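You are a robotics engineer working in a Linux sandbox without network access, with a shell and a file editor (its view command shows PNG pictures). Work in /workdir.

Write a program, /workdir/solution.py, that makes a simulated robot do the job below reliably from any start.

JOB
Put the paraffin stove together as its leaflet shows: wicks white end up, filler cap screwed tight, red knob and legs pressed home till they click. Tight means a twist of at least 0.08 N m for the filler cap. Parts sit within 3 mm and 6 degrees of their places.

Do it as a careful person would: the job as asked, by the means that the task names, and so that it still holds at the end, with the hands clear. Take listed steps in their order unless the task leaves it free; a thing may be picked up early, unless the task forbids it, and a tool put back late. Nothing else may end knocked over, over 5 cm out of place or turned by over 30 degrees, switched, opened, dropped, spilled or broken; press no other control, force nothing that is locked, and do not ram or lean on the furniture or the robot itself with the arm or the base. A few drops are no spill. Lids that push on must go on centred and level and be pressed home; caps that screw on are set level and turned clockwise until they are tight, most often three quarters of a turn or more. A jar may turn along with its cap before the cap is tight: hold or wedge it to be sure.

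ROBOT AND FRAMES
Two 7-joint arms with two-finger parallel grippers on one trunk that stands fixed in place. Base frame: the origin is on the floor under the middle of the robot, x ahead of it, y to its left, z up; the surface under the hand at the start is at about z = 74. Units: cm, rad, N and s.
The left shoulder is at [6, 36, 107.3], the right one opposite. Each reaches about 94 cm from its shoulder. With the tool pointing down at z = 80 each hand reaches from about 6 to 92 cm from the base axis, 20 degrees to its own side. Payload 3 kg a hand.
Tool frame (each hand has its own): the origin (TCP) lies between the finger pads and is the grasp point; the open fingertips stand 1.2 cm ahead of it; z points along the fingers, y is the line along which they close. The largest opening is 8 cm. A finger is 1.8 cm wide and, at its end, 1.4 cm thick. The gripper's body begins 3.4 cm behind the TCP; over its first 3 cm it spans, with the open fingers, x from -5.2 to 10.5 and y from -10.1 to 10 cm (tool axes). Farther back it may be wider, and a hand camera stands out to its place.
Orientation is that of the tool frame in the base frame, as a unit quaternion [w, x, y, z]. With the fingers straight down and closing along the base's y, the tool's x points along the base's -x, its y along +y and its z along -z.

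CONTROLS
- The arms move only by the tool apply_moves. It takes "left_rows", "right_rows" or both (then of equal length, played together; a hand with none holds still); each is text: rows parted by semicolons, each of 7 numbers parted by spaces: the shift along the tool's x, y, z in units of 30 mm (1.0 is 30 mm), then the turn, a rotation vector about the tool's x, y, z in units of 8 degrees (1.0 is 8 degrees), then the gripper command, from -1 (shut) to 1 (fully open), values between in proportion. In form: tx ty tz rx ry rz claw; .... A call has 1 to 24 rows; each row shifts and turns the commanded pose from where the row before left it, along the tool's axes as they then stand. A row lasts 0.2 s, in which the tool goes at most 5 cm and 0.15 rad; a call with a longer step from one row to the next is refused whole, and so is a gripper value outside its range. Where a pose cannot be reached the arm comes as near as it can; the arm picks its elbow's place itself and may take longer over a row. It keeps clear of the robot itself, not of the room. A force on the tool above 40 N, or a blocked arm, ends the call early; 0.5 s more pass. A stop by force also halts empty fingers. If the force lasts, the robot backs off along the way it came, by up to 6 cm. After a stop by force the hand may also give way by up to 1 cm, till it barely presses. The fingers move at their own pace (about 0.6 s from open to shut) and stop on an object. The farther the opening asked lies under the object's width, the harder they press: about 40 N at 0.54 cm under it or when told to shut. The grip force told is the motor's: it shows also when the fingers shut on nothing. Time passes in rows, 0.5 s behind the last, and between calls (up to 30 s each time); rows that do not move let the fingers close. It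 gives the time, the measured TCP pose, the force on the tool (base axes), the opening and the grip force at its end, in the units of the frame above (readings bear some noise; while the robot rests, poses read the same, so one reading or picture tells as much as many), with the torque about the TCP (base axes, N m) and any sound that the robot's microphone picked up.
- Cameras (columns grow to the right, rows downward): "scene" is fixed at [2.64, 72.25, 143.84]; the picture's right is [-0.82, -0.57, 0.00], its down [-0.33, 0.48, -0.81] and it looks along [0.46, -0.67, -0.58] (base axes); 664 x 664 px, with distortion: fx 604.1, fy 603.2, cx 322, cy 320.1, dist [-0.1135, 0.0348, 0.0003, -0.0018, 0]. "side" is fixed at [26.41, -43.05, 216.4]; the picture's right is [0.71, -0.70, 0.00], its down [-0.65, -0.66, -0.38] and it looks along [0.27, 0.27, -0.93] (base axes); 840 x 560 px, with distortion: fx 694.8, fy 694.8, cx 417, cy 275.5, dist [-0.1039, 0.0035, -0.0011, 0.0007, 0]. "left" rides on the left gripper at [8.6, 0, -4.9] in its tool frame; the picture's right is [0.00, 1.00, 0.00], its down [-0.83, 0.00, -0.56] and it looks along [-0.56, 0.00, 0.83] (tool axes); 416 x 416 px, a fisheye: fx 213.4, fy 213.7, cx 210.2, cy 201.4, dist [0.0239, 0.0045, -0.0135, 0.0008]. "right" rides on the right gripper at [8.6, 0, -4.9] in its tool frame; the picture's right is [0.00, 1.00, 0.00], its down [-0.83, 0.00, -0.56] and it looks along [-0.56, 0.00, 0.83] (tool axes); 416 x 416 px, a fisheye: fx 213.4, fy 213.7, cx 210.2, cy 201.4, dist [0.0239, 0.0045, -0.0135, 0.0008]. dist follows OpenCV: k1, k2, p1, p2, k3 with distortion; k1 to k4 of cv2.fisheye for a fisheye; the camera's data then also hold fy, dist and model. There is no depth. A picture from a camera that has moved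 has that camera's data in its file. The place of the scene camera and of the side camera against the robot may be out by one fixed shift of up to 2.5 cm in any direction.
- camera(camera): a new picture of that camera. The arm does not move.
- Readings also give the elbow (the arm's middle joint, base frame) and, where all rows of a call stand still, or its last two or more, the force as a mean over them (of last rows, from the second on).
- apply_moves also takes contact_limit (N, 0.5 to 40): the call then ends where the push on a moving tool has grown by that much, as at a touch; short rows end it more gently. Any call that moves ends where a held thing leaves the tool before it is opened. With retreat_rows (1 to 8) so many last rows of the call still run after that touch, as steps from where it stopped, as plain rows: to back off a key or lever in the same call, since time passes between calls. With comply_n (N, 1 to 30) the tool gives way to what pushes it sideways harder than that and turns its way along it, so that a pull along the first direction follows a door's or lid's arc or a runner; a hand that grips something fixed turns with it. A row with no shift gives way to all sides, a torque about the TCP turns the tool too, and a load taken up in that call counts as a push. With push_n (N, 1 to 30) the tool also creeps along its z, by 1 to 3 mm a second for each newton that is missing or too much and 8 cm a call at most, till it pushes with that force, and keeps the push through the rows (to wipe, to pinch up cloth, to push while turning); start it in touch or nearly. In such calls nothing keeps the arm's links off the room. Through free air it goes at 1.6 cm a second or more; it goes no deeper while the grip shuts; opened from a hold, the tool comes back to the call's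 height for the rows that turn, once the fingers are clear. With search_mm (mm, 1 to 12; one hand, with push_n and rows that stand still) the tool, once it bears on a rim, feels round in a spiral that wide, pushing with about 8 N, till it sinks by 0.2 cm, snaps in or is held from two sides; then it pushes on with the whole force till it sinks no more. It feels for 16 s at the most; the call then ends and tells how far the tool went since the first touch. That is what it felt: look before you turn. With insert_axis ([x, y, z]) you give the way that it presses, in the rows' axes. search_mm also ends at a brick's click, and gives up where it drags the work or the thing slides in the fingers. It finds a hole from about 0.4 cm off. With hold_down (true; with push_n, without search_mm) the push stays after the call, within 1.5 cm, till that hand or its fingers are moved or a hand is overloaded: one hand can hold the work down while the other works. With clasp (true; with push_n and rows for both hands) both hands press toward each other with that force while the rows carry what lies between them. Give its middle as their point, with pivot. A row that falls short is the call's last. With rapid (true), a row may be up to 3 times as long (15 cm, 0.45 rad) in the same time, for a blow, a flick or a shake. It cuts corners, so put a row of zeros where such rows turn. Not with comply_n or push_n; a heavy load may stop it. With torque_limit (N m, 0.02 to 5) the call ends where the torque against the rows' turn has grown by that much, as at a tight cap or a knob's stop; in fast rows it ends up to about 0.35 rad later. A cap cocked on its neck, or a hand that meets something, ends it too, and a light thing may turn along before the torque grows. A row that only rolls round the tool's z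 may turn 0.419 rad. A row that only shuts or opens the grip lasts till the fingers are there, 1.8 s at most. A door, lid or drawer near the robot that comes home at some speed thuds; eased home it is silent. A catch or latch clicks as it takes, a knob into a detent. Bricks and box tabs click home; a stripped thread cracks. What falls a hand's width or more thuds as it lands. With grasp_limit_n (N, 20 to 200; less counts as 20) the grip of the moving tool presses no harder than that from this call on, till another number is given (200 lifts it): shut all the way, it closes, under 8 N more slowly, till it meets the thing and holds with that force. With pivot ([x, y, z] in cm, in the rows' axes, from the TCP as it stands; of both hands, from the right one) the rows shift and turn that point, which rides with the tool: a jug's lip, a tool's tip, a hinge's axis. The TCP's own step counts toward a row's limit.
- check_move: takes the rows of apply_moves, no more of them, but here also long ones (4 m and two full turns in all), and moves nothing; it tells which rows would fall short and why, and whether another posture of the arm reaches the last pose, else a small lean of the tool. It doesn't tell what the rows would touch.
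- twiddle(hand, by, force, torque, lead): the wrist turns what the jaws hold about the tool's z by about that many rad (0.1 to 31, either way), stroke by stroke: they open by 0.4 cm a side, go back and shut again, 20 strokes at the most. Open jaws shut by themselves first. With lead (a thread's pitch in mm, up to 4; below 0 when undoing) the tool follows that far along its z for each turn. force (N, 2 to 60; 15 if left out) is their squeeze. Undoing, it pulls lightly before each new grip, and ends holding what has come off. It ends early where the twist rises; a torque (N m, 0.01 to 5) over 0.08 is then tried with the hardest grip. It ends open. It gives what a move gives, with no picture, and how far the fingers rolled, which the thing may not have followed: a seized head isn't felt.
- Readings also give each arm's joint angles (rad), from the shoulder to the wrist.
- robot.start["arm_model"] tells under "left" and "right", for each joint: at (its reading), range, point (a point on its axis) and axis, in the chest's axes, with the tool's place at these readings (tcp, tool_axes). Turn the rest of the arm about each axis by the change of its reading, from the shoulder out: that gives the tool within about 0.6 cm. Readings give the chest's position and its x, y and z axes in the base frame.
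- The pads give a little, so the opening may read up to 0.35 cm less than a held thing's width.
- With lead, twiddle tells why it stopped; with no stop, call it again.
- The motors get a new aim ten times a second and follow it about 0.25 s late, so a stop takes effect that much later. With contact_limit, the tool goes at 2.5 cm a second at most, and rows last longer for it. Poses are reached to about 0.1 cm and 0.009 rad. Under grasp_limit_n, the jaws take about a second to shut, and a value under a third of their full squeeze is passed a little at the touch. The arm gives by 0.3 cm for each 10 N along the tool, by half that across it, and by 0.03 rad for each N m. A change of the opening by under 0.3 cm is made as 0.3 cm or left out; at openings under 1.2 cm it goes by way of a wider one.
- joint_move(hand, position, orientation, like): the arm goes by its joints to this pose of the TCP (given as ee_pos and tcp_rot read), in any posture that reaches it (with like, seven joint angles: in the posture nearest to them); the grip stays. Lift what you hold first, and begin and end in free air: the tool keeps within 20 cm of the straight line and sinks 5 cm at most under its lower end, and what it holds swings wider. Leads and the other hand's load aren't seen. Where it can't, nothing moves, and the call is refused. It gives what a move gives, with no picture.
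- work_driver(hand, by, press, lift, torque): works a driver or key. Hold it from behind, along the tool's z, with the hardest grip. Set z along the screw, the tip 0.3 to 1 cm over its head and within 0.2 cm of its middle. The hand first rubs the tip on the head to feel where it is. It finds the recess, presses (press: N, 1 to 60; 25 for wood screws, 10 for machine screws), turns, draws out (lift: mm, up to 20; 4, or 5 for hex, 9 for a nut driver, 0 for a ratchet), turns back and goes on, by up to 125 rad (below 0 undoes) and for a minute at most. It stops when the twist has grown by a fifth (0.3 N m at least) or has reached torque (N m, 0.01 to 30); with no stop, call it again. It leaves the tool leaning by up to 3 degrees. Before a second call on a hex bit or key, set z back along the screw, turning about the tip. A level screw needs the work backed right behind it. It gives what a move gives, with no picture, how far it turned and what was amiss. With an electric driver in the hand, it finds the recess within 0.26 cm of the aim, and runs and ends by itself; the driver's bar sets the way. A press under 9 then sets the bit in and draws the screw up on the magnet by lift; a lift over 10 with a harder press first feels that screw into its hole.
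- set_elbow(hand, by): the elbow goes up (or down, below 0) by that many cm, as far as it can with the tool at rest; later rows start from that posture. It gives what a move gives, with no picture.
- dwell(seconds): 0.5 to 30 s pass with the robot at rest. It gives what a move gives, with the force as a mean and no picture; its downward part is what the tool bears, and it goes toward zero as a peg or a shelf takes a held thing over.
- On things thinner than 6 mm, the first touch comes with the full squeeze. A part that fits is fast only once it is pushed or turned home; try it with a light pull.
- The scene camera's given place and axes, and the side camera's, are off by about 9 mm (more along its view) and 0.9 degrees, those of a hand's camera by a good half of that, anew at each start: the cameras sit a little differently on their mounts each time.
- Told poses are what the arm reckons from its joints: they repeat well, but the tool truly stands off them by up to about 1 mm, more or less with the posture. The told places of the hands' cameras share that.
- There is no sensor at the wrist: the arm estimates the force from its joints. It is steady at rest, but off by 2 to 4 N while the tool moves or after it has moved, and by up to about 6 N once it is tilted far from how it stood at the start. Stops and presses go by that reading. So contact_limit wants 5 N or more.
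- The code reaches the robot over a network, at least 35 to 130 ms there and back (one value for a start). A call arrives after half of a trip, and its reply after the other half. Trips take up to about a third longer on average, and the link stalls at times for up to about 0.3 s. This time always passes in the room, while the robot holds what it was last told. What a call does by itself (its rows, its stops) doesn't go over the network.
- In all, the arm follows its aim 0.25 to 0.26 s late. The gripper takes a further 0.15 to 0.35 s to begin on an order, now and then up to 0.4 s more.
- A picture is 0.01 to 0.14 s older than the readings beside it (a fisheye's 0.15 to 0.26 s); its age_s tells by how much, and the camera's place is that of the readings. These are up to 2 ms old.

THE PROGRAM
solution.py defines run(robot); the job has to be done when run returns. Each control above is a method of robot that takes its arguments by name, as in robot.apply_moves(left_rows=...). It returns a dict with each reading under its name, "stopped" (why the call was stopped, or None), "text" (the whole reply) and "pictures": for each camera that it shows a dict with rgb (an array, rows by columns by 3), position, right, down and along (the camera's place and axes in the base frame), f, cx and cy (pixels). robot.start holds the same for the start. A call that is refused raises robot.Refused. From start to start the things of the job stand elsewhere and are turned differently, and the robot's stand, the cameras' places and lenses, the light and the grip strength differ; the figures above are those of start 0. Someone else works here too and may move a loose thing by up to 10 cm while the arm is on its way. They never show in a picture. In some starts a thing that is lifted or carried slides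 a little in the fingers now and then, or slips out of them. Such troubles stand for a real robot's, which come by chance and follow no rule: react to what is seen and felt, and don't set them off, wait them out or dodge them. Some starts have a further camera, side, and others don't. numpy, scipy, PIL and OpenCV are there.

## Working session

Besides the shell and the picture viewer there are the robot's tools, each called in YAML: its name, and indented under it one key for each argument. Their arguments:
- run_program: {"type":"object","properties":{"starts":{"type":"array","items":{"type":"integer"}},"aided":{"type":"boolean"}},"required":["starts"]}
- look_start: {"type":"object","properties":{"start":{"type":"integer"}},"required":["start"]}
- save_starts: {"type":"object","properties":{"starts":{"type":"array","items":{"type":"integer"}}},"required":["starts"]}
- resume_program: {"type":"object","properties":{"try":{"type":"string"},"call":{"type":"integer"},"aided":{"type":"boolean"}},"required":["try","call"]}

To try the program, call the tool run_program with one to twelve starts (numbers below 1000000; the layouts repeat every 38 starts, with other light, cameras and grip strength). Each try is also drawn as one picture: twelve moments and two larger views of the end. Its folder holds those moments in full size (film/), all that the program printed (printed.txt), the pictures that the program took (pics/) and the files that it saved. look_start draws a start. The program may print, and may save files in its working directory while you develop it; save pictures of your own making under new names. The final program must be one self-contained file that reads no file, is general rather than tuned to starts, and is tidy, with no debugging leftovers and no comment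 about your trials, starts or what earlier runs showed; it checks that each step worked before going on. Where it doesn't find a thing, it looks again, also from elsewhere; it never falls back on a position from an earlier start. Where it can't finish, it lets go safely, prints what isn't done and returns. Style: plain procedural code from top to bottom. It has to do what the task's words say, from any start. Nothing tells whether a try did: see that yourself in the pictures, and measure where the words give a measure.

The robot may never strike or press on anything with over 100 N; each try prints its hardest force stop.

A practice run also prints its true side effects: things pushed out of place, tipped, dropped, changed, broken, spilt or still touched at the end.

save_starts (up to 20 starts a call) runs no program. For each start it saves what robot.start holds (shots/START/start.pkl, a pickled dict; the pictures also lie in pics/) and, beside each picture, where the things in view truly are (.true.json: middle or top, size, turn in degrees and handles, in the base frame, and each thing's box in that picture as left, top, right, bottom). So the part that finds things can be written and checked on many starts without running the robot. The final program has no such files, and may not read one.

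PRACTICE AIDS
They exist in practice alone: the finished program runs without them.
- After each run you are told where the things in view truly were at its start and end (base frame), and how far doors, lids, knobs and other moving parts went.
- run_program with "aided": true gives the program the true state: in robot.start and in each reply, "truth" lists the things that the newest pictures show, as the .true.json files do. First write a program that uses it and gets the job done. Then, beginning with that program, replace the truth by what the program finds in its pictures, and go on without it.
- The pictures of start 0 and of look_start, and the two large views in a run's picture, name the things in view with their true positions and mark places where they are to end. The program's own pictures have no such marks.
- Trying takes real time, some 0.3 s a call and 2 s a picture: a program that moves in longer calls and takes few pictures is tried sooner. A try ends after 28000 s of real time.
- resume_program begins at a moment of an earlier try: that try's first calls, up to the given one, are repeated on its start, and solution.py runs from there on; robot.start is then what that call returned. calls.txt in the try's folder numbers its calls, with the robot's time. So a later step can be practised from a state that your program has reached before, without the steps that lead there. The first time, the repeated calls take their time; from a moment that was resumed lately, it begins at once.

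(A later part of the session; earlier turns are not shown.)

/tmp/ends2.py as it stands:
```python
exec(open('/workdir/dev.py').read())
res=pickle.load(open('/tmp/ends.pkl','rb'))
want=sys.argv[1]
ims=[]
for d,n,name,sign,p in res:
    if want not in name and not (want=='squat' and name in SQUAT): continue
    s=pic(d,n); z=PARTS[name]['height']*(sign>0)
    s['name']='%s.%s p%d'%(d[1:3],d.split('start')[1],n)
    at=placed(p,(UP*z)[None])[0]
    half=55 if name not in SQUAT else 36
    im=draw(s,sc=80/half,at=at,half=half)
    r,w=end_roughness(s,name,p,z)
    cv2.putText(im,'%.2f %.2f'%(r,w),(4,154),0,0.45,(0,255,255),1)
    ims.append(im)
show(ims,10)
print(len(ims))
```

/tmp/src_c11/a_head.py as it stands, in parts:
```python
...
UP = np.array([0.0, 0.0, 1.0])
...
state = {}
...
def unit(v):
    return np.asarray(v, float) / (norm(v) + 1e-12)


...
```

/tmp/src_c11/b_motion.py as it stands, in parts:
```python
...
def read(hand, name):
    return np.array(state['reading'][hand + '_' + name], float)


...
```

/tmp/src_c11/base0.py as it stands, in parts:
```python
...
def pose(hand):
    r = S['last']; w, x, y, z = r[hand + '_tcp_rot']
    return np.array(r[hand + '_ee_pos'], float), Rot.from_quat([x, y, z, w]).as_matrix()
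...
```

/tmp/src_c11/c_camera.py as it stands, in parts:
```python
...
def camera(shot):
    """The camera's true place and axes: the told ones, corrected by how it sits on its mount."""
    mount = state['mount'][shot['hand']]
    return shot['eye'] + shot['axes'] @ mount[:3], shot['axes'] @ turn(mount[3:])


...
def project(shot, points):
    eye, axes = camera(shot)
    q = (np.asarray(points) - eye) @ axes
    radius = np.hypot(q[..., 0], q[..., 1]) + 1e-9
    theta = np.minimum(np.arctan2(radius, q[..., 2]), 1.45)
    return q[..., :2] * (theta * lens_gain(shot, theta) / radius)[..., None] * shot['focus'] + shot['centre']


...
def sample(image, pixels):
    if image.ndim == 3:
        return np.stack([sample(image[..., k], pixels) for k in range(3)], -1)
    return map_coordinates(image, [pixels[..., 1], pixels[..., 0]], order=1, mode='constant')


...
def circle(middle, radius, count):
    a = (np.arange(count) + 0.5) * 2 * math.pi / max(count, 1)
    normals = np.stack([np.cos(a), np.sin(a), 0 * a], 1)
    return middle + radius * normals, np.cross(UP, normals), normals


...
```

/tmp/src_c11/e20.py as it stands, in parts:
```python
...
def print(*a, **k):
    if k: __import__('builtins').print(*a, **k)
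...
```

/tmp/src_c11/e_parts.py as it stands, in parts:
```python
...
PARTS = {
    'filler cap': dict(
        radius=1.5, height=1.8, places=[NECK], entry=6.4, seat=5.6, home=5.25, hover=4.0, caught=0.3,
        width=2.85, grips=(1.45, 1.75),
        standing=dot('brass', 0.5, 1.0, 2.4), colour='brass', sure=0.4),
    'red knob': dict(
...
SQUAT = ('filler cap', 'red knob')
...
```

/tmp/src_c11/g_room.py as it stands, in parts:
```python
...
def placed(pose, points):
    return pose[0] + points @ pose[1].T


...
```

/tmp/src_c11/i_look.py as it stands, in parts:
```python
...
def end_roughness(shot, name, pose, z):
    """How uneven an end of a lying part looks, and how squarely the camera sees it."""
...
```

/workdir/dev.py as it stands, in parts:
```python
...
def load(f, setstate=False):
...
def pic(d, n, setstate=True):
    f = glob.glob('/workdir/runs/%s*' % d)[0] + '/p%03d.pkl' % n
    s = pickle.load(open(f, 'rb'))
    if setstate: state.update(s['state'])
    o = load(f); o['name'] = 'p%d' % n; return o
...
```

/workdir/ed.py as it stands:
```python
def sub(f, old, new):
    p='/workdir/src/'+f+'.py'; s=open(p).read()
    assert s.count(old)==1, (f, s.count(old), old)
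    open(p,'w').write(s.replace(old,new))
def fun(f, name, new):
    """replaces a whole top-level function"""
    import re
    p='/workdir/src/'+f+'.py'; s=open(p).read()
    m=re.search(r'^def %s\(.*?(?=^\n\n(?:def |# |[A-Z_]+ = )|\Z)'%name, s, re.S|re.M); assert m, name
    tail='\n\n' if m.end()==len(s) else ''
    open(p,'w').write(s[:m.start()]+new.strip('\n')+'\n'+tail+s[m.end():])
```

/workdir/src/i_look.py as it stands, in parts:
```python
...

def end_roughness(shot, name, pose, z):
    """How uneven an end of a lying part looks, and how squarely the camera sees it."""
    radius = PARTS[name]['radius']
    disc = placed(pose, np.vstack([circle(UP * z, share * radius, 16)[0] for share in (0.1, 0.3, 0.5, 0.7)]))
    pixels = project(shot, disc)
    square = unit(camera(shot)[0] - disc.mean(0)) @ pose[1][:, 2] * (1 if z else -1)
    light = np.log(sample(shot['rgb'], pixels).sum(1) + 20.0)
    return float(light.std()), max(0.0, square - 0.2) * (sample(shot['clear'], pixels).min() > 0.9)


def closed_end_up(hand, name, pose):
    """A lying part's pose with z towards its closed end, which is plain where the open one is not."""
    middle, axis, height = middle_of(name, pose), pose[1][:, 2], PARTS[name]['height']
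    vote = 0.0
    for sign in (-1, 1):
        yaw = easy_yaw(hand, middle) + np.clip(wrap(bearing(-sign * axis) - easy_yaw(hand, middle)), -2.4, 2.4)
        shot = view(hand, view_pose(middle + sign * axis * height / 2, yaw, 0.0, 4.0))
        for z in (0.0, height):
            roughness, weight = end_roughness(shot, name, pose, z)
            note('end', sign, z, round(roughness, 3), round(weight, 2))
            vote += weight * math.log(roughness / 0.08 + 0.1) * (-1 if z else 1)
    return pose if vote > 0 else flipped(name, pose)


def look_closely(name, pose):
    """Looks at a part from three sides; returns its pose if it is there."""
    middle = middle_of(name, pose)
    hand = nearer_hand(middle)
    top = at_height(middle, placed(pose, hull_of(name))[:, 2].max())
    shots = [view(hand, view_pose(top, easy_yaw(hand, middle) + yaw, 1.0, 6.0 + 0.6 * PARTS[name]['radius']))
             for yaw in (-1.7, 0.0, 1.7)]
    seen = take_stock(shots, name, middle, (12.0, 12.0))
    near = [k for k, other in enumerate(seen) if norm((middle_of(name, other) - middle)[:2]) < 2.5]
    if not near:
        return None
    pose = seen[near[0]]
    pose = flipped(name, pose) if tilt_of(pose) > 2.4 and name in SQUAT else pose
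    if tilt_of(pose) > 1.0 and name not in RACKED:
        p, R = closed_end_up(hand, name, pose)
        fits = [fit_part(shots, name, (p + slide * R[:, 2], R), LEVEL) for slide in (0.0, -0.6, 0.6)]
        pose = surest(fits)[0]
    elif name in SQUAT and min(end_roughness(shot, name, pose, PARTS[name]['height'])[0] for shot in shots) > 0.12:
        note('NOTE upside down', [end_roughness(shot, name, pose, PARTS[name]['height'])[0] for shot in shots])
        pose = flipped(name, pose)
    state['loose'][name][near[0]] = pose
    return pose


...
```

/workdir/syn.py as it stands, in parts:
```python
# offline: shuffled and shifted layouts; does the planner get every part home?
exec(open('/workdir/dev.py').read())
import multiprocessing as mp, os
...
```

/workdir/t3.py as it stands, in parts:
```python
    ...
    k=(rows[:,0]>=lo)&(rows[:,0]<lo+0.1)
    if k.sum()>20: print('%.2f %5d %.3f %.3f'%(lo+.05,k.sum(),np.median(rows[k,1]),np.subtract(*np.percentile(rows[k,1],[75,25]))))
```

View /workdir/pics/v.png

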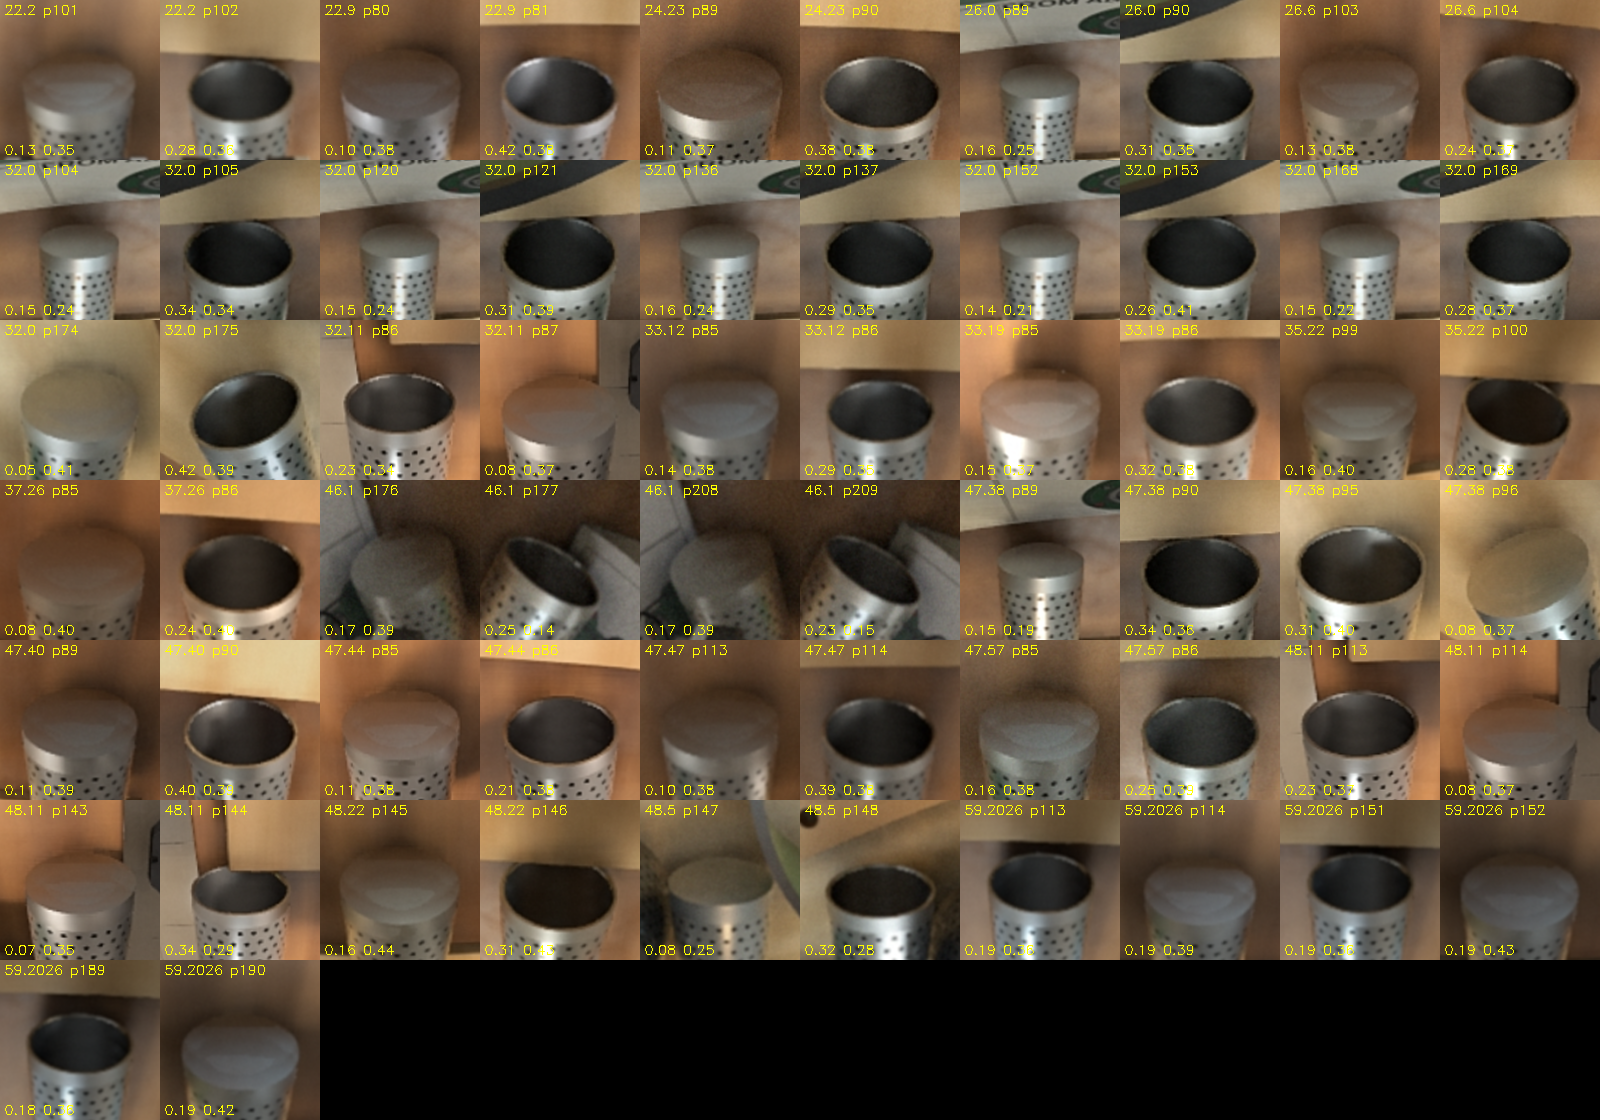

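```bash
cd /workdir; python3 /tmp/ends2.py squat
```

```text
62
```

View /workdir/pics/v.png

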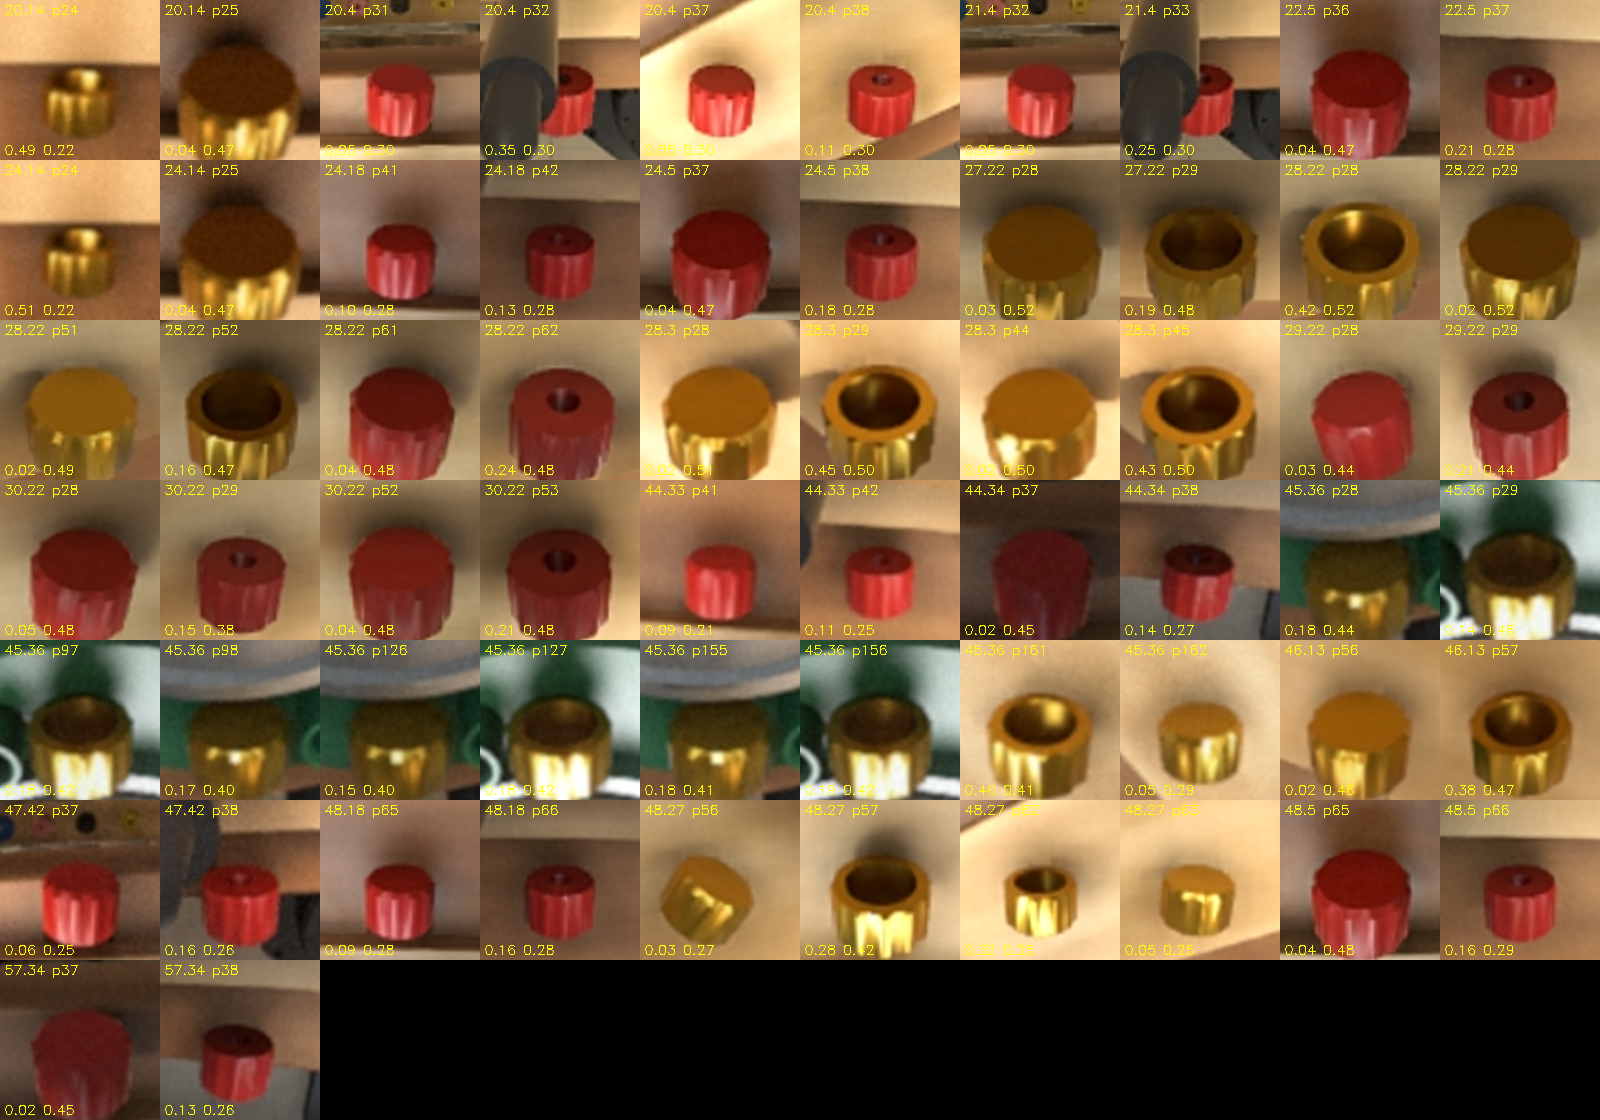

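```bash
cd /workdir; cat > /tmp/ends3.py <<'E'
exec(open('/workdir/dev.py').read())
res=pickle.load(open('/tmp/ends.pkl','rb'))
LI='COCOCOCOCO COCOCOCOCO COOCCOCOCO COCOCOCOOC COCOCOCOOC COCOCOOCOC OC'.replace(' ','')
LS='OCCOCOCOCO OCCOCOCOOC COCOCOCOCO COCOCOCOCO OCCOCOOCCO COCOCOOCCO CO'.replace(' ','')
data=[]
ki=ks=0
for d,n,name,sign,p in res:
    s=pic(d,n); z=PARTS[name]['height']*(sign>0)
    if name in SQUAT: lab=LS[ks]; ks+=1
    else: lab=LI[ki]; ki+=1
    s['name']='%s.%s p%d'%(d[1:3],d.split('start')[1],n)
    s['layers']={}
    data.append((s,name,p,z,lab,pickle.loads(pickle.dumps(state['mount']))))
pickle.dump(data,open('/tmp/ends_data.pkl','wb'))
E
python3 /tmp/ends3.py; sed -n 1,140p src/c_camera.py
```

```text
# ---------------------------------------------------------------- seeing

def make_shot(hand, picture):
    rgb = cv2.GaussianBlur(np.asarray(picture['rgb'], np.float32), (0, 0), 0.6) * state['balance'][hand]
    shot = {'hand': hand, 'rgb': rgb, 'tool': tool(hand), 'gap': float(read(hand, 'opening')),
            'eye': np.array(picture['position'], float),
            'axes': np.array([picture['right'], picture['down'], picture['along']], float).T,
            'focus': vec(picture['f'], picture['fy']), 'centre': vec(picture['cx'], picture['cy']),
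            'lens': np.array(picture['dist'], float), 'layers': {}}
    shot['clear'] = clear_view(shot)
    return shot


def look(hand):
    return make_shot(hand, state['robot'].camera(camera=hand)['pictures'][hand])


def tint(shot, name):
    """How much of a colour each pixel has, whatever its brightness."""
    return (shot['rgb'] @ TINTS[name] / (shot['rgb'].sum(2) + 30.0)).astype(np.float32)


def camera(shot):
    """The camera's true place and axes: the told ones, corrected by how it sits on its mount."""
    mount = state['mount'][shot['hand']]
    return shot['eye'] + shot['axes'] @ mount[:3], shot['axes'] @ turn(mount[3:])


def lens_gain(shot, theta):
    k, t = shot['lens'], theta * theta
    return 1 + t * (k[0] + t * (k[1] + t * (k[2] + t * k[3])))


def project(shot, points):
    eye, axes = camera(shot)
    q = (np.asarray(points) - eye) @ axes
    radius = np.hypot(q[..., 0], q[..., 1]) + 1e-9
    theta = np.minimum(np.arctan2(radius, q[..., 2]), 1.45)
    return q[..., :2] * (theta * lens_gain(shot, theta) / radius)[..., None] * shot['focus'] + shot['centre']


def corners(xs, ys, zs):
    return np.array([[x, y, z] for x in xs for y in ys for z in zs], float)


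def clear_view(shot):
    """The part of a picture that neither the lens's rim nor the hand itself covers."""
    height, width = shot['rgb'].shape[:2]
    mask = np.zeros((height, width), np.uint8)
    cv2.circle(mask, tuple(int(v) for v in shot['centre']), int(1.09 * shot['focus'][0]), 1, -1)
    mask[:3], mask[:, :3], mask[:, -3:] = 0, 0, 0
    p, R = shot['tool']
    half = shot['gap'] / 2
    edge = project(shot, p + np.array([[3.0, y, -3.3] for y in np.linspace(-12, 12, 13)]) @ R.T)
    cv2.fillPoly(mask, [np.vstack([edge, [[width * 2, height], [-width, height]]]).astype(np.int32)], 0)
    for side in (-1, 1):
        tip = corners((-1, 1), (side * (half - 0.05), side * (half + 1.55)), (1.3, -1.0))
        root = corners((-1.1, 1.1), (side * (half + 0.4), side * (half + 3.0)), (-2.0, -3.6))
        for piece in (tip, np.vstack([tip[1::2], root])):
            cv2.fillConvexPoly(mask, cv2.convexHull(project(shot, p + piece @ R.T).astype(np.int32)), 0)
    return mask.astype(np.float32)


def sample(image, pixels):
    if image.ndim == 3:
        return np.stack([sample(image[..., k], pixels) for k in range(3)], -1)
    return map_coordinates(image, [pixels[..., 1], pixels[..., 0]], order=1, mode='constant')


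def ramp(values, low, high):
    return np.clip((values - low) / (high - low), 0.0, 1.0).astype(np.float32)


def layer(shot, name):
    """How well each pixel matches a kind of surface, from 0 to 1."""
    if name not in shot['layers']:
        red, green, brass = (tint(shot, colour) for colour in ('red', 'green', 'brass'))
        light = np.log(shot['rgb'].sum(2) + 20.0)
        if name == 'dark':
            hollow = cv2.morphologyEx(light, cv2.MORPH_BLACKHAT, np.ones((25, 25), np.uint8))
            match = ramp(hollow, 0.25, 0.7) * ramp(green, 0.15, 0.05) * ramp(brass, 0.15, 0.0)
        elif name == 'rim':
            blue = np.log(shot['rgb'][..., 2] + 15.0)
            match = ramp(cv2.morphologyEx(blue, cv2.MORPH_TOPHAT, np.ones((7, 7), np.uint8)), 0.08, 0.3)
        else:
            match = {'red': ramp(red, 0.45, 0.9), 'green': ramp(green, 0.0, 0.2), 'pale': ramp(brass, -0.1, -0.25),
                     'brass': ramp(brass, 0.22, 0.45) * ramp(green, 0.12, 0.02) * ramp(red, 0.1, -0.1),
                     'wood': ramp(brass, -0.2, -0.1) * ramp(green, 0.02, -0.05),
                     'light': ramp(light, 5.0, 6.7)}[name]
        shot['layers'][name] = match
    return shot['layers'][name]


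# ---------------------------------------------------------------- searching the table
# A mark is (kind of surface, height above the board, weight, shape); a shape is a ring's radii or a box's bounds.

def grid(middle, reach):
    """Ground points round a middle, as rows along x and columns along y."""
    xs, ys = (middle[k] + np.arange(-reach[k], reach[k] + CELL / 2, CELL) for k in (0, 1))
    return np.stack([*np.meshgrid(xs, ys, indexing='ij'), np.zeros((len(xs), len(ys)))], -1)


def from_above(shots, name, points):
    """A kind of surface laid over points of one height and summed over the shots, and the sum of their weights."""
    total, weight = 0.0, 0.0
    for shot in shots:
        pixels = project(shot, points).astype(np.float32)
        ways = camera(shot)[0] - points
        seen = cv2.remap(shot['clear'], pixels, None, cv2.INTER_LINEAR)
        seen = seen * (np.maximum(ways[..., 2], 0.0) / np.linalg.norm(ways, axis=-1)) ** 2
        total, weight = total + seen * cv2.remap(layer(shot, name), pixels, None, cv2.INTER_LINEAR), weight + seen
    return total / (weight + 1e-3), np.minimum(weight / 0.3, 1.0)


def kernel(shape, heading):
    cells = math.ceil((shape[1] if len(shape) == 2 else math.hypot(*np.abs(shape).reshape(2, 2).max(1))) / CELL)
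    x, y = np.meshgrid(*[np.arange(-cells, cells + 1) * CELL] * 2, indexing='ij')
    u, v = x * math.cos(heading) + y * math.sin(heading), y * math.cos(heading) - x * math.sin(heading)
    if len(shape) == 2:
        inside = (np.hypot(u, v) >= shape[0]) & (np.hypot(u, v) <= shape[1])
    else:
        inside = (u >= shape[0]) & (u <= shape[1]) & (v >= shape[2]) & (v <= shape[3])
    return inside.astype(np.float32) / inside.sum()


def hunt(shots, marks, points, headings=(0.0,), allowed=True, count=1, apart=2.5):
    """The places where the marks show best, as (score, point, heading)."""
    maps = {(name, z): from_above(shots, name, points + UP * (BOARD + z)) for name, z in {m[:2] for m in marks}}
    scores = np.zeros((len(headings), *points.shape[:2]))
    for k, heading in enumerate(headings):
        for name, z, weight, shape in marks:
            match, seen = maps[name, z]
            total, share = (cv2.filter2D(np.float32(image), -1, kernel(shape, heading), borderType=cv2.BORDER_CONSTANT)
                            for image in (match * seen, seen))
            scores[k] += weight * total / np.maximum(share, 0.6)
    best = np.where(allowed, scores.max(0), -9.0)
    found = []
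    for _ in range(count):
        i, j = np.unravel_index(np.argmax(best), best.shape)
        found.append((float(best[i, j]), points[i, j], headings[scores[:, i, j].argmax()]))
```

```bash
cd /workdir; cat > /tmp/ends4.py <<'E'
exec(open('/workdir/dev.py').read())
data=pickle.load(open('/tmp/ends_data.pkl','rb'))
def feats(shot,name,pose,z):
    radius = PARTS[name]['radius']
    local=np.vstack([circle(UP * z, share * radius, 16)[0] for share in (0.1, 0.3, 0.5, 0.7)])
    px=project(shot,placed(pose,local))
    rgb=sample(shot['rgb'],px)
    light=np.log(rgb.sum(1)+20)
    A=np.c_[local[:,:2],np.ones(len(local))]
    r=light-A@np.linalg.lstsq(A,light,rcond=None)[0]
    lc=np.log(rgb+7); rc=lc-A@np.linalg.lstsq(A,lc,rcond=None)[0]
    # wall band
    eye=(camera(shot)[0]-pose[0])@pose[1]
    band=[]
    for d in (0.3,0.6,0.9):
        c=circle(UP*(z-d if z else d),radius,32); band.append(c[0][(c[2]@unit(eye*[1,1,0]))>0.5])
    wl=np.log(sample(shot['rgb'],project(shot,placed(pose,np.vstack(band)))).sum(1)+20)
    return light.std(), r.std(), np.sqrt((rc**2).mean()), np.median(wl)-np.median(light), np.median(light)
rows={}
for k in range(0,len(data),2):
    F={}
    for s,name,p,z,lab,m in data[k:k+2]:
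        state['mount']=m
        F[lab]=feats(s,name,p,z)
    rows.setdefault(name,[]).append((s['name'],F))
for name,L in rows.items():
    print(name)
    for n,F in L: print('%-14s'%n,' | '.join('%.2f %.2f'%(c,o) for c,o in zip(F['C'],F['O'])))
E
python3 /tmp/ends4.py
```

```text
filler cap
20.14 p25      0.04 0.49 | 0.03 0.42 | 0.07 0.51 | 1.06 -0.07 | 4.85 5.61
24.14 p25      0.04 0.51 | 0.03 0.44 | 0.07 0.53 | 1.11 -0.10 | 4.86 5.63
27.22 p29      0.03 0.19 | 0.02 0.17 | 0.03 0.18 | 0.40 0.94 | 5.11 4.62
28.22 p29      0.02 0.42 | 0.02 0.35 | 0.04 0.41 | 0.68 0.73 | 5.00 4.89
28.22 p52      0.02 0.16 | 0.02 0.12 | 0.03 0.12 | 0.00 1.16 | 5.53 4.46
28.3 p29       0.02 0.45 | 0.02 0.44 | 0.03 0.47 | 0.32 1.02 | 5.56 4.71
28.3 p45       0.02 0.43 | 0.02 0.39 | 0.03 0.44 | 0.23 0.87 | 5.57 4.75
45.36 p29      0.18 0.14 | 0.18 0.14 | 0.22 0.15 | 0.58 1.59 | 4.88 4.66
45.36 p98      0.17 0.18 | 0.16 0.17 | 0.20 0.18 | 0.64 1.49 | 4.82 4.65
45.36 p127     0.15 0.18 | 0.12 0.17 | 0.16 0.17 | 0.59 1.44 | 4.79 4.80
45.36 p156     0.18 0.19 | 0.17 0.17 | 0.21 0.18 | 0.65 1.51 | 4.89 4.75
45.36 p162     0.05 0.46 | 0.04 0.35 | 0.08 0.41 | 0.27 0.43 | 5.67 5.29
46.13 p57      0.02 0.38 | 0.02 0.32 | 0.03 0.38 | 0.26 0.59 | 5.55 5.08
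48.27 p57      0.03 0.28 | 0.01 0.26 | 0.04 0.27 | -0.05 1.38 | 5.61 4.60
48.27 p63      0.05 0.32 | 0.03 0.30 | 0.05 0.37 | -0.10 1.07 | 5.84 5.03
red knob
20.4 p32       0.05 0.35 | 0.04 0.32 | 0.05 0.37 | 0.62 0.61 | 5.27 5.08
20.4 p38       0.05 0.11 | 0.02 0.11 | 0.03 0.16 | 0.64 0.32 | 5.47 5.43
21.4 p33       0.05 0.25 | 0.04 0.22 | 0.05 0.30 | 0.61 0.67 | 5.29 4.98
22.5 p37       0.04 0.21 | 0.03 0.19 | 0.07 0.29 | 0.60 0.66 | 4.93 4.98
24.18 p42      0.10 0.13 | 0.05 0.11 | 0.09 0.19 | 0.80 0.66 | 4.94 4.76
24.5 p38       0.04 0.18 | 0.03 0.16 | 0.05 0.28 | 0.61 0.70 | 4.88 4.94
28.22 p62      0.04 0.24 | 0.03 0.23 | 0.03 0.30 | 0.72 0.21 | 4.93 5.14
29.22 p29      0.03 0.21 | 0.02 0.20 | 0.02 0.24 | 0.19 0.84 | 5.37 4.84
30.22 p29      0.05 0.15 | 0.03 0.14 | 0.04 0.20 | 0.62 0.29 | 4.96 5.08
30.22 p53      0.04 0.21 | 0.02 0.21 | 0.03 0.25 | 0.24 0.58 | 5.15 4.76
44.33 p42      0.09 0.11 | 0.06 0.09 | 0.09 0.15 | 0.51 0.80 | 5.32 5.03
44.34 p38      0.02 0.14 | 0.02 0.12 | 0.04 0.19 | 0.11 1.15 | 4.89 4.50
47.42 p38      0.06 0.16 | 0.05 0.15 | 0.07 0.26 | 0.68 0.50 | 5.11 5.10
48.18 p66      0.09 0.16 | 0.04 0.14 | 0.07 0.23 | 0.82 0.66 | 4.98 4.81
48.5 p66       0.04 0.16 | 0.02 0.15 | 0.05 0.24 | 0.63 0.68 | 5.03 4.96
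57.34 p38      0.02 0.13 | 0.02 0.10 | 0.03 0.15 | 0.15 1.16 | 5.00 4.38
inner sleeve
22.2 p102      0.13 0.28 | 0.04 0.16 | 0.04 0.16 | 0.30 0.77 | 5.62 5.19
22.9 p81       0.10 0.42 | 0.03 0.17 | 0.04 0.17 | 0.53 0.76 | 5.41 5.16
24.23 p90      0.11 0.38 | 0.03 0.17 | 0.04 0.17 | 0.40 0.72 | 5.42 5.14
26.0 p90       0.16 0.31 | 0.03 0.19 | 0.03 0.19 | 0.38 0.88 | 5.59 4.80
26.6 p104      0.13 0.24 | 0.03 0.14 | 0.04 0.14 | 0.38 0.72 | 5.48 5.17
32.0 p105      0.15 0.34 | 0.03 0.19 | 0.03 0.19 | 0.41 0.92 | 5.62 4.60
32.0 p121      0.15 0.31 | 0.03 0.20 | 0.03 0.20 | 0.39 1.06 | 5.58 4.70
32.0 p137      0.16 0.29 | 0.03 0.18 | 0.03 0.18 | 0.40 0.94 | 5.55 4.73
32.0 p153      0.14 0.26 | 0.02 0.20 | 0.03 0.19 | 0.42 1.14 | 5.62 4.79
32.0 p169      0.15 0.28 | 0.03 0.18 | 0.03 0.18 | 0.39 1.05 | 5.62 4.85
32.0 p175      0.05 0.42 | 0.02 0.20 | 0.02 0.21 | 0.13 1.14 | 5.79 4.80
32.11 p87      0.08 0.23 | 0.02 0.14 | 0.03 0.14 | 0.27 0.82 | 5.61 5.16
33.12 p86      0.14 0.29 | 0.04 0.15 | 0.04 0.15 | 0.28 0.90 | 5.49 4.99
33.19 p86      0.15 0.32 | 0.05 0.20 | 0.06 0.20 | 0.16 0.83 | 5.91 5.23
35.22 p100     0.16 0.28 | 0.04 0.21 | 0.04 0.22 | 0.25 1.36 | 5.50 4.44
37.26 p86      0.08 0.24 | 0.02 0.20 | 0.03 0.20 | 0.28 1.06 | 5.38 5.04
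46.1 p177      0.17 0.25 | 0.04 0.23 | 0.04 0.24 | 0.17 0.91 | 5.33 4.71
46.1 p209      0.17 0.23 | 0.05 0.21 | 0.05 0.21 | 0.19 0.89 | 5.28 4.76
47.38 p90      0.15 0.34 | 0.03 0.24 | 0.04 0.23 | 0.35 1.12 | 5.53 4.76
47.38 p96      0.08 0.31 | 0.03 0.20 | 0.03 0.20 | 0.19 0.89 | 5.70 5.06
47.40 p90      0.11 0.40 | 0.03 0.16 | 0.04 0.16 | 0.26 0.74 | 5.38 5.12
47.44 p86      0.11 0.21 | 0.03 0.16 | 0.04 0.16 | 0.18 0.74 | 5.63 5.16
47.47 p114     0.10 0.39 | 0.03 0.23 | 0.04 0.23 | 0.56 0.93 | 5.26 4.74
47.57 p86      0.16 0.25 | 0.04 0.17 | 0.05 0.17 | 0.24 0.93 | 5.56 5.12
48.11 p114     0.08 0.23 | 0.02 0.15 | 0.03 0.15 | 0.30 0.80 | 5.53 5.12
48.11 p144     0.07 0.34 | 0.02 0.20 | 0.03 0.20 | 0.19 0.68 | 5.60 5.26
48.22 p146     0.16 0.31 | 0.04 0.23 | 0.04 0.23 | 0.26 1.44 | 5.47 4.42
48.5 p148      0.08 0.32 | 0.03 0.22 | 0.03 0.22 | 0.40 1.15 | 5.45 4.62
59.2026 p114   0.19 0.19 | 0.04 0.18 | 0.05 0.18 | 0.21 0.95 | 5.43 4.91
59.2026 p152   0.19 0.19 | 0.04 0.18 | 0.05 0.18 | 0.25 0.95 | 5.28 4.89
59.2026 p190   0.19 0.18 | 0.04 0.17 | 0.05 0.16 | 0.21 0.96 | 5.35 4.83
```

```bash
cd /workdir; cat > /tmp/ends5.py <<'E'
exec(open('/workdir/dev.py').read())
import re, os
data=pickle.load(open('/tmp/ends_data.pkl','rb'))
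def rough(shot,name,pose,z,shifts=(0,)):
    radius = PARTS[name]['radius']
    out=[]
    for dz in shifts:
        local=np.vstack([circle(UP * (z+dz), share * radius, 16)[0] for share in (0.1, 0.3, 0.5, 0.7)])
        px=project(shot,placed(pose,local))
        light=np.log(sample(shot['rgb'],px).sum(1)+20)
        A=np.c_[local[:,:2],np.ones(len(local))]
        out.append((light-A@np.linalg.lstsq(A,light,rcond=None)[0]).std())
    return min(out)
rows={}
for k in range(0,len(data),2):
    F={}
    for s,name,p,z,lab,m in data[k:k+2]:
        state['mount']=m
        F[lab]=[rough(s,name,p,z,sh) for sh in ((0,),(-.15,0,.15),(-.3,-.15,0,.15,.3))]
    rows.setdefault(name,[]).append((s['name'],F))
for name,L in rows.items():
    print(name)
    if name in SQUAT:
        for n,F in L: print('%-14s'%n,' | '.join('%.3f %.3f'%(c,o) for c,o in zip(F['C'],F['O'])))
    else: print(np.max([F['C'] for n,F in L],0),np.min([F['O'] for n,F in L],0))
# standing
V={}
for f in sorted(glob.glob('/workdir/runs/0[3-5]*/log.txt')):
    d=os.path.basename(os.path.dirname(f)); L=open(f).read().split('\n')
    for i,l in enumerate(L):
        m=re.match(r'\s*\d+ p(\d+) stock (filler cap|red knob) \[(.*?)\] t(\S+) q(\S+)',l)
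        if not m or float(m.group(4)) > 0.3 or 'stock' in L[i+1] or 'stock' in L[i-1]: continue
        n=int(m.group(1)); name=m.group(2)
        up='upside' in L[i+1]
        if not up and 'PLAN' not in L[i+1]: continue
        try:
            nxt=pickle.load(open('/workdir/runs/%s/p%03d.pkl'%(d,n+1),'rb'))
            shots=[pic(d+'',k) if False else None for k in ()]
            shots=[]
            for k in (n-2,n-1,n):
                ff='/workdir/runs/%s/p%03d.pkl'%(d,k); state.update(pickle.load(open(ff,'rb'))['state']); shots.append(load(ff))
            pose=(np.array([float(v) for v in m.group(3).split(',')]),np.eye(3))
            h=PARTS[name]['height']
            V.setdefault((name,up),[]).append((d,n,min(end_roughness(s,name,pose,h)[0] for s in shots),min(rough(s,name,pose,h) for s in shots),min(rough(s,name,pose,h,(-.15,0,.15)) for s in shots)))
        except Exception as e: print('ERR',d,n,repr(e)[:60])
for k,L in V.items():
    A=np.array([l[2:] for l in L]); print(k,len(L),'min',A.min(0),'max',A.max(0))
    if k[1]: print([(l[0],l[1],np.round(l[2:],2).tolist()) for l in L])
E
python3 /tmp/ends5.py
```

```text
filler cap
20.14 p25      0.034 0.418 | 0.034 0.408 | 0.034 0.398
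24.14 p25      0.033 0.440 | 0.033 0.421 | 0.033 0.397
27.22 p29      0.024 0.173 | 0.019 0.151 | 0.019 0.146
28.22 p29      0.019 0.352 | 0.019 0.305 | 0.019 0.305
28.22 p52      0.016 0.117 | 0.013 0.117 | 0.013 0.117
28.3 p29       0.020 0.437 | 0.017 0.346 | 0.017 0.305
28.3 p45       0.017 0.395 | 0.016 0.331 | 0.016 0.319
45.36 p29      0.180 0.139 | 0.111 0.139 | 0.111 0.139
45.36 p98      0.158 0.169 | 0.074 0.169 | 0.074 0.169
45.36 p127     0.121 0.169 | 0.087 0.169 | 0.087 0.169
45.36 p156     0.168 0.173 | 0.076 0.173 | 0.076 0.173
45.36 p162     0.037 0.346 | 0.037 0.331 | 0.037 0.331
46.13 p57      0.016 0.317 | 0.016 0.317 | 0.016 0.317
48.27 p57      0.015 0.259 | 0.015 0.211 | 0.015 0.211
48.27 p63      0.028 0.298 | 0.028 0.287 | 0.028 0.287
red knob
20.4 p32       0.040 0.321 | 0.010 0.283 | 0.009 0.248
20.4 p38       0.021 0.105 | 0.021 0.105 | 0.021 0.092
21.4 p33       0.039 0.223 | 0.008 0.199 | 0.008 0.199
22.5 p37       0.034 0.194 | 0.033 0.180 | 0.033 0.163
24.18 p42      0.054 0.112 | 0.028 0.112 | 0.028 0.112
24.5 p38       0.028 0.159 | 0.028 0.137 | 0.028 0.123
28.22 p62      0.026 0.234 | 0.026 0.212 | 0.026 0.211
29.22 p29      0.015 0.202 | 0.015 0.202 | 0.015 0.190
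30.22 p29      0.029 0.141 | 0.029 0.136 | 0.029 0.118
30.22 p53      0.023 0.206 | 0.023 0.206 | 0.023 0.188
44.33 p42      0.057 0.091 | 0.023 0.091 | 0.023 0.091
44.34 p38      0.024 0.116 | 0.024 0.116 | 0.024 0.116
47.42 p38      0.051 0.152 | 0.022 0.132 | 0.022 0.125
48.18 p66      0.041 0.143 | 0.029 0.143 | 0.029 0.143
48.5 p66       0.024 0.146 | 0.024 0.144 | 0.024 0.142
57.34 p38      0.019 0.099 | 0.019 0.099 | 0.019 0.099
inner sleeve
[0.054 0.047 0.047] [0.137 0.129 0.123]
('filler cap', False) 65 min [0.008 0.004 0.004] max [0.073 0.061 0.054]
('red knob', False) 38 min [0.009 0.003 0.003] max [0.04  0.011 0.011]
('filler cap', True) 1 min [0.321 0.301 0.208] max [0.321 0.301 0.208]
[('046_start13', 51, [0.32, 0.3, 0.21])]
```

```bash
cd /workdir; cat > /tmp/p1.py <<'E'
exec(open('/workdir/ed.py').read())
fun('i_look','end_roughness','''def end_roughness(shot, name, pose, z):
    """How uneven an end of a part looks, apart from even shading, and how squarely the camera sees it."""
    disc = np.vstack([circle(UP * z, share * PARTS[name]['radius'], 16)[0] for share in (0.1, 0.3, 0.5, 0.7)])
    pixels = np.array([project(shot, placed(pose, disc + UP * slide)) for slide in (-0.15, 0.0, 0.15)])
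    light = np.log(sample(shot['rgb'], pixels).sum(-1) + 20.0).T
    slopes = np.column_stack([disc[:, :2], np.ones(len(disc))])
    rest = light - slopes @ np.linalg.lstsq(slopes, light, rcond=None)[0]
    square = unit(camera(shot)[0] - placed(pose, disc).mean(0)) @ pose[1][:, 2] * (1 if z else -1)
    return float(rest.std(0).min()), max(0.0, square - 0.2) * (sample(shot['clear'], pixels[1]).min() > 0.9)
''')
sub('i_look','math.log(roughness / 0.08 + 0.1)','math.log(roughness / 0.07 + 0.1)')
sub('i_look','for shot in shots) > 0.12:','for shot in shots) > 0.09:')
E
cat ed.py; python3 /tmp/p1.py; cat > /tmp/ends6.py <<'E'
exec(open('/workdir/dev.py').read())
data=pickle.load(open('/tmp/ends_data.pkl','rb'))
out=[]
for k in range(0,len(data),2):
    vote=0; want=None
    for s,name,p,z,lab,m in data[k:k+2]:
        state['mount']=m
        if z: want = 1 if lab=='C' else -1
        for zz in (0.0,PARTS[name]['height']):
            r,w=end_roughness(s,name,p,zz)
            vote += w*math.log(r/0.07+0.1)*(-1 if zz else 1)
    out.append((round(vote*want,2),name,s['name']))
print(sorted(out)[:14])
E
python3 /tmp/ends6.py
```

```text
def sub(f, old, new):
    p='/workdir/src/'+f+'.py'; s=open(p).read()
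    assert s.count(old)==1, (f, s.count(old), old)
    open(p,'w').write(s.replace(old,new))
def fun(f, name, new):
    """replaces a whole top-level function"""
    import re
    p='/workdir/src/'+f+'.py'; s=open(p).read()
    m=re.search(r'^def %s\(.*?(?=^\n\n(?:def |# |[A-Z_]+ = )|\Z)'%name, s, re.S|re.M); assert m, name
    tail='\n\n' if m.end()==len(s) else ''
    open(p,'w').write(s[:m.start()]+new.strip('\n')+'\n'+tail+s[m.end():])
[(np.float64(0.1), 'filler cap', '45.36 p29'), (np.float64(0.22), 'inner sleeve', '46.1 p209'), (np.float64(0.27), 'filler cap', '45.36 p127'), (np.float64(0.27), 'red knob', '44.33 p42'), (np.float64(0.31), 'inner sleeve', '46.1 p177'), (np.float64(0.32), 'filler cap', '45.36 p156'), (np.float64(0.33), 'filler cap', '45.36 p98'), (np.float64(0.34), 'red knob', '24.18 p42'), (np.float64(0.39), 'red knob', '48.18 p66'), (np.float64(0.4), 'red knob', '47.42 p38'), (np.float64(0.42), 'red knob', '20.4 p38'), (np.float64(0.44), 'inner sleeve', '33.12 p86'), (np.float64(0.46), 'inner sleeve', '33.19 p86'), (np.float64(0.48), 'inner sleeve', '22.2 p102')]
```

```bash
cd /workdir; python3 final.py; cp solution.py /tmp/final_060.py; diff /tmp/final_058.py solution.py; ls resume.txt 2>/dev/null
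```

```text
unused top ['run'] twice set()
unused local get_to_know {'attempt'}
unused local prepare {'attempt'}
2223 lines; long: []
1647,1653c1647,1654
<     """How uneven an end of a lying part looks, and how squarely the camera sees it."""
<     radius = PARTS[name]['radius']
<     disc = placed(pose, np.vstack([circle(UP * z, share * radius, 16)[0] for share in (0.1, 0.3, 0.5, 0.7)]))
<     pixels = project(shot, disc)
<     square = unit(camera(shot)[0] - disc.mean(0)) @ pose[1][:, 2] * (1 if z else -1)
<     light = np.log(sample(shot['rgb'], pixels).sum(1) + 20.0)
<     return float(light.std()), max(0.0, square - 0.2) * (sample(shot['clear'], pixels).min() > 0.9)
---
>     """How uneven an end of a part looks, apart from even shading, and how squarely the camera sees it."""
>     disc = np.vstack([circle(UP * z, share * PARTS[name]['radius'], 16)[0] for share in (0.1, 0.3, 0.5, 0.7)])
>     pixels = np.array([project(shot, placed(pose, disc + UP * slide)) for slide in (-0.15, 0.0, 0.15)])
>     light = np.log(sample(shot['rgb'], pixels).sum(-1) + 20.0).T
>     slopes = np.column_stack([disc[:, :2], np.ones(len(disc))])
>     rest = light - slopes @ np.linalg.lstsq(slopes, light, rcond=None)[0]
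>     square = unit(camera(shot)[0] - placed(pose, disc).mean(0)) @ pose[1][:, 2] * (1 if z else -1)
>     return float(rest.std(0).min()), max(0.0, square - 0.2) * (sample(shot['clear'], pixels[1]).min() > 0.9)
1665c1666
<             vote += weight * math.log(roughness / 0.08 + 0.1) * (-1 if z else 1)
---
>             vote += weight * math.log(roughness / 0.07 + 0.1) * (-1 if z else 1)
1686c1687
<     elif name in SQUAT and min(end_roughness(shot, name, pose, PARTS[name]['height'])[0] for shot in shots) > 0.12:
---
>     elif name in SQUAT and min(end_roughness(shot, name, pose, PARTS[name]['height'])[0] for shot in shots) > 0.09:
```

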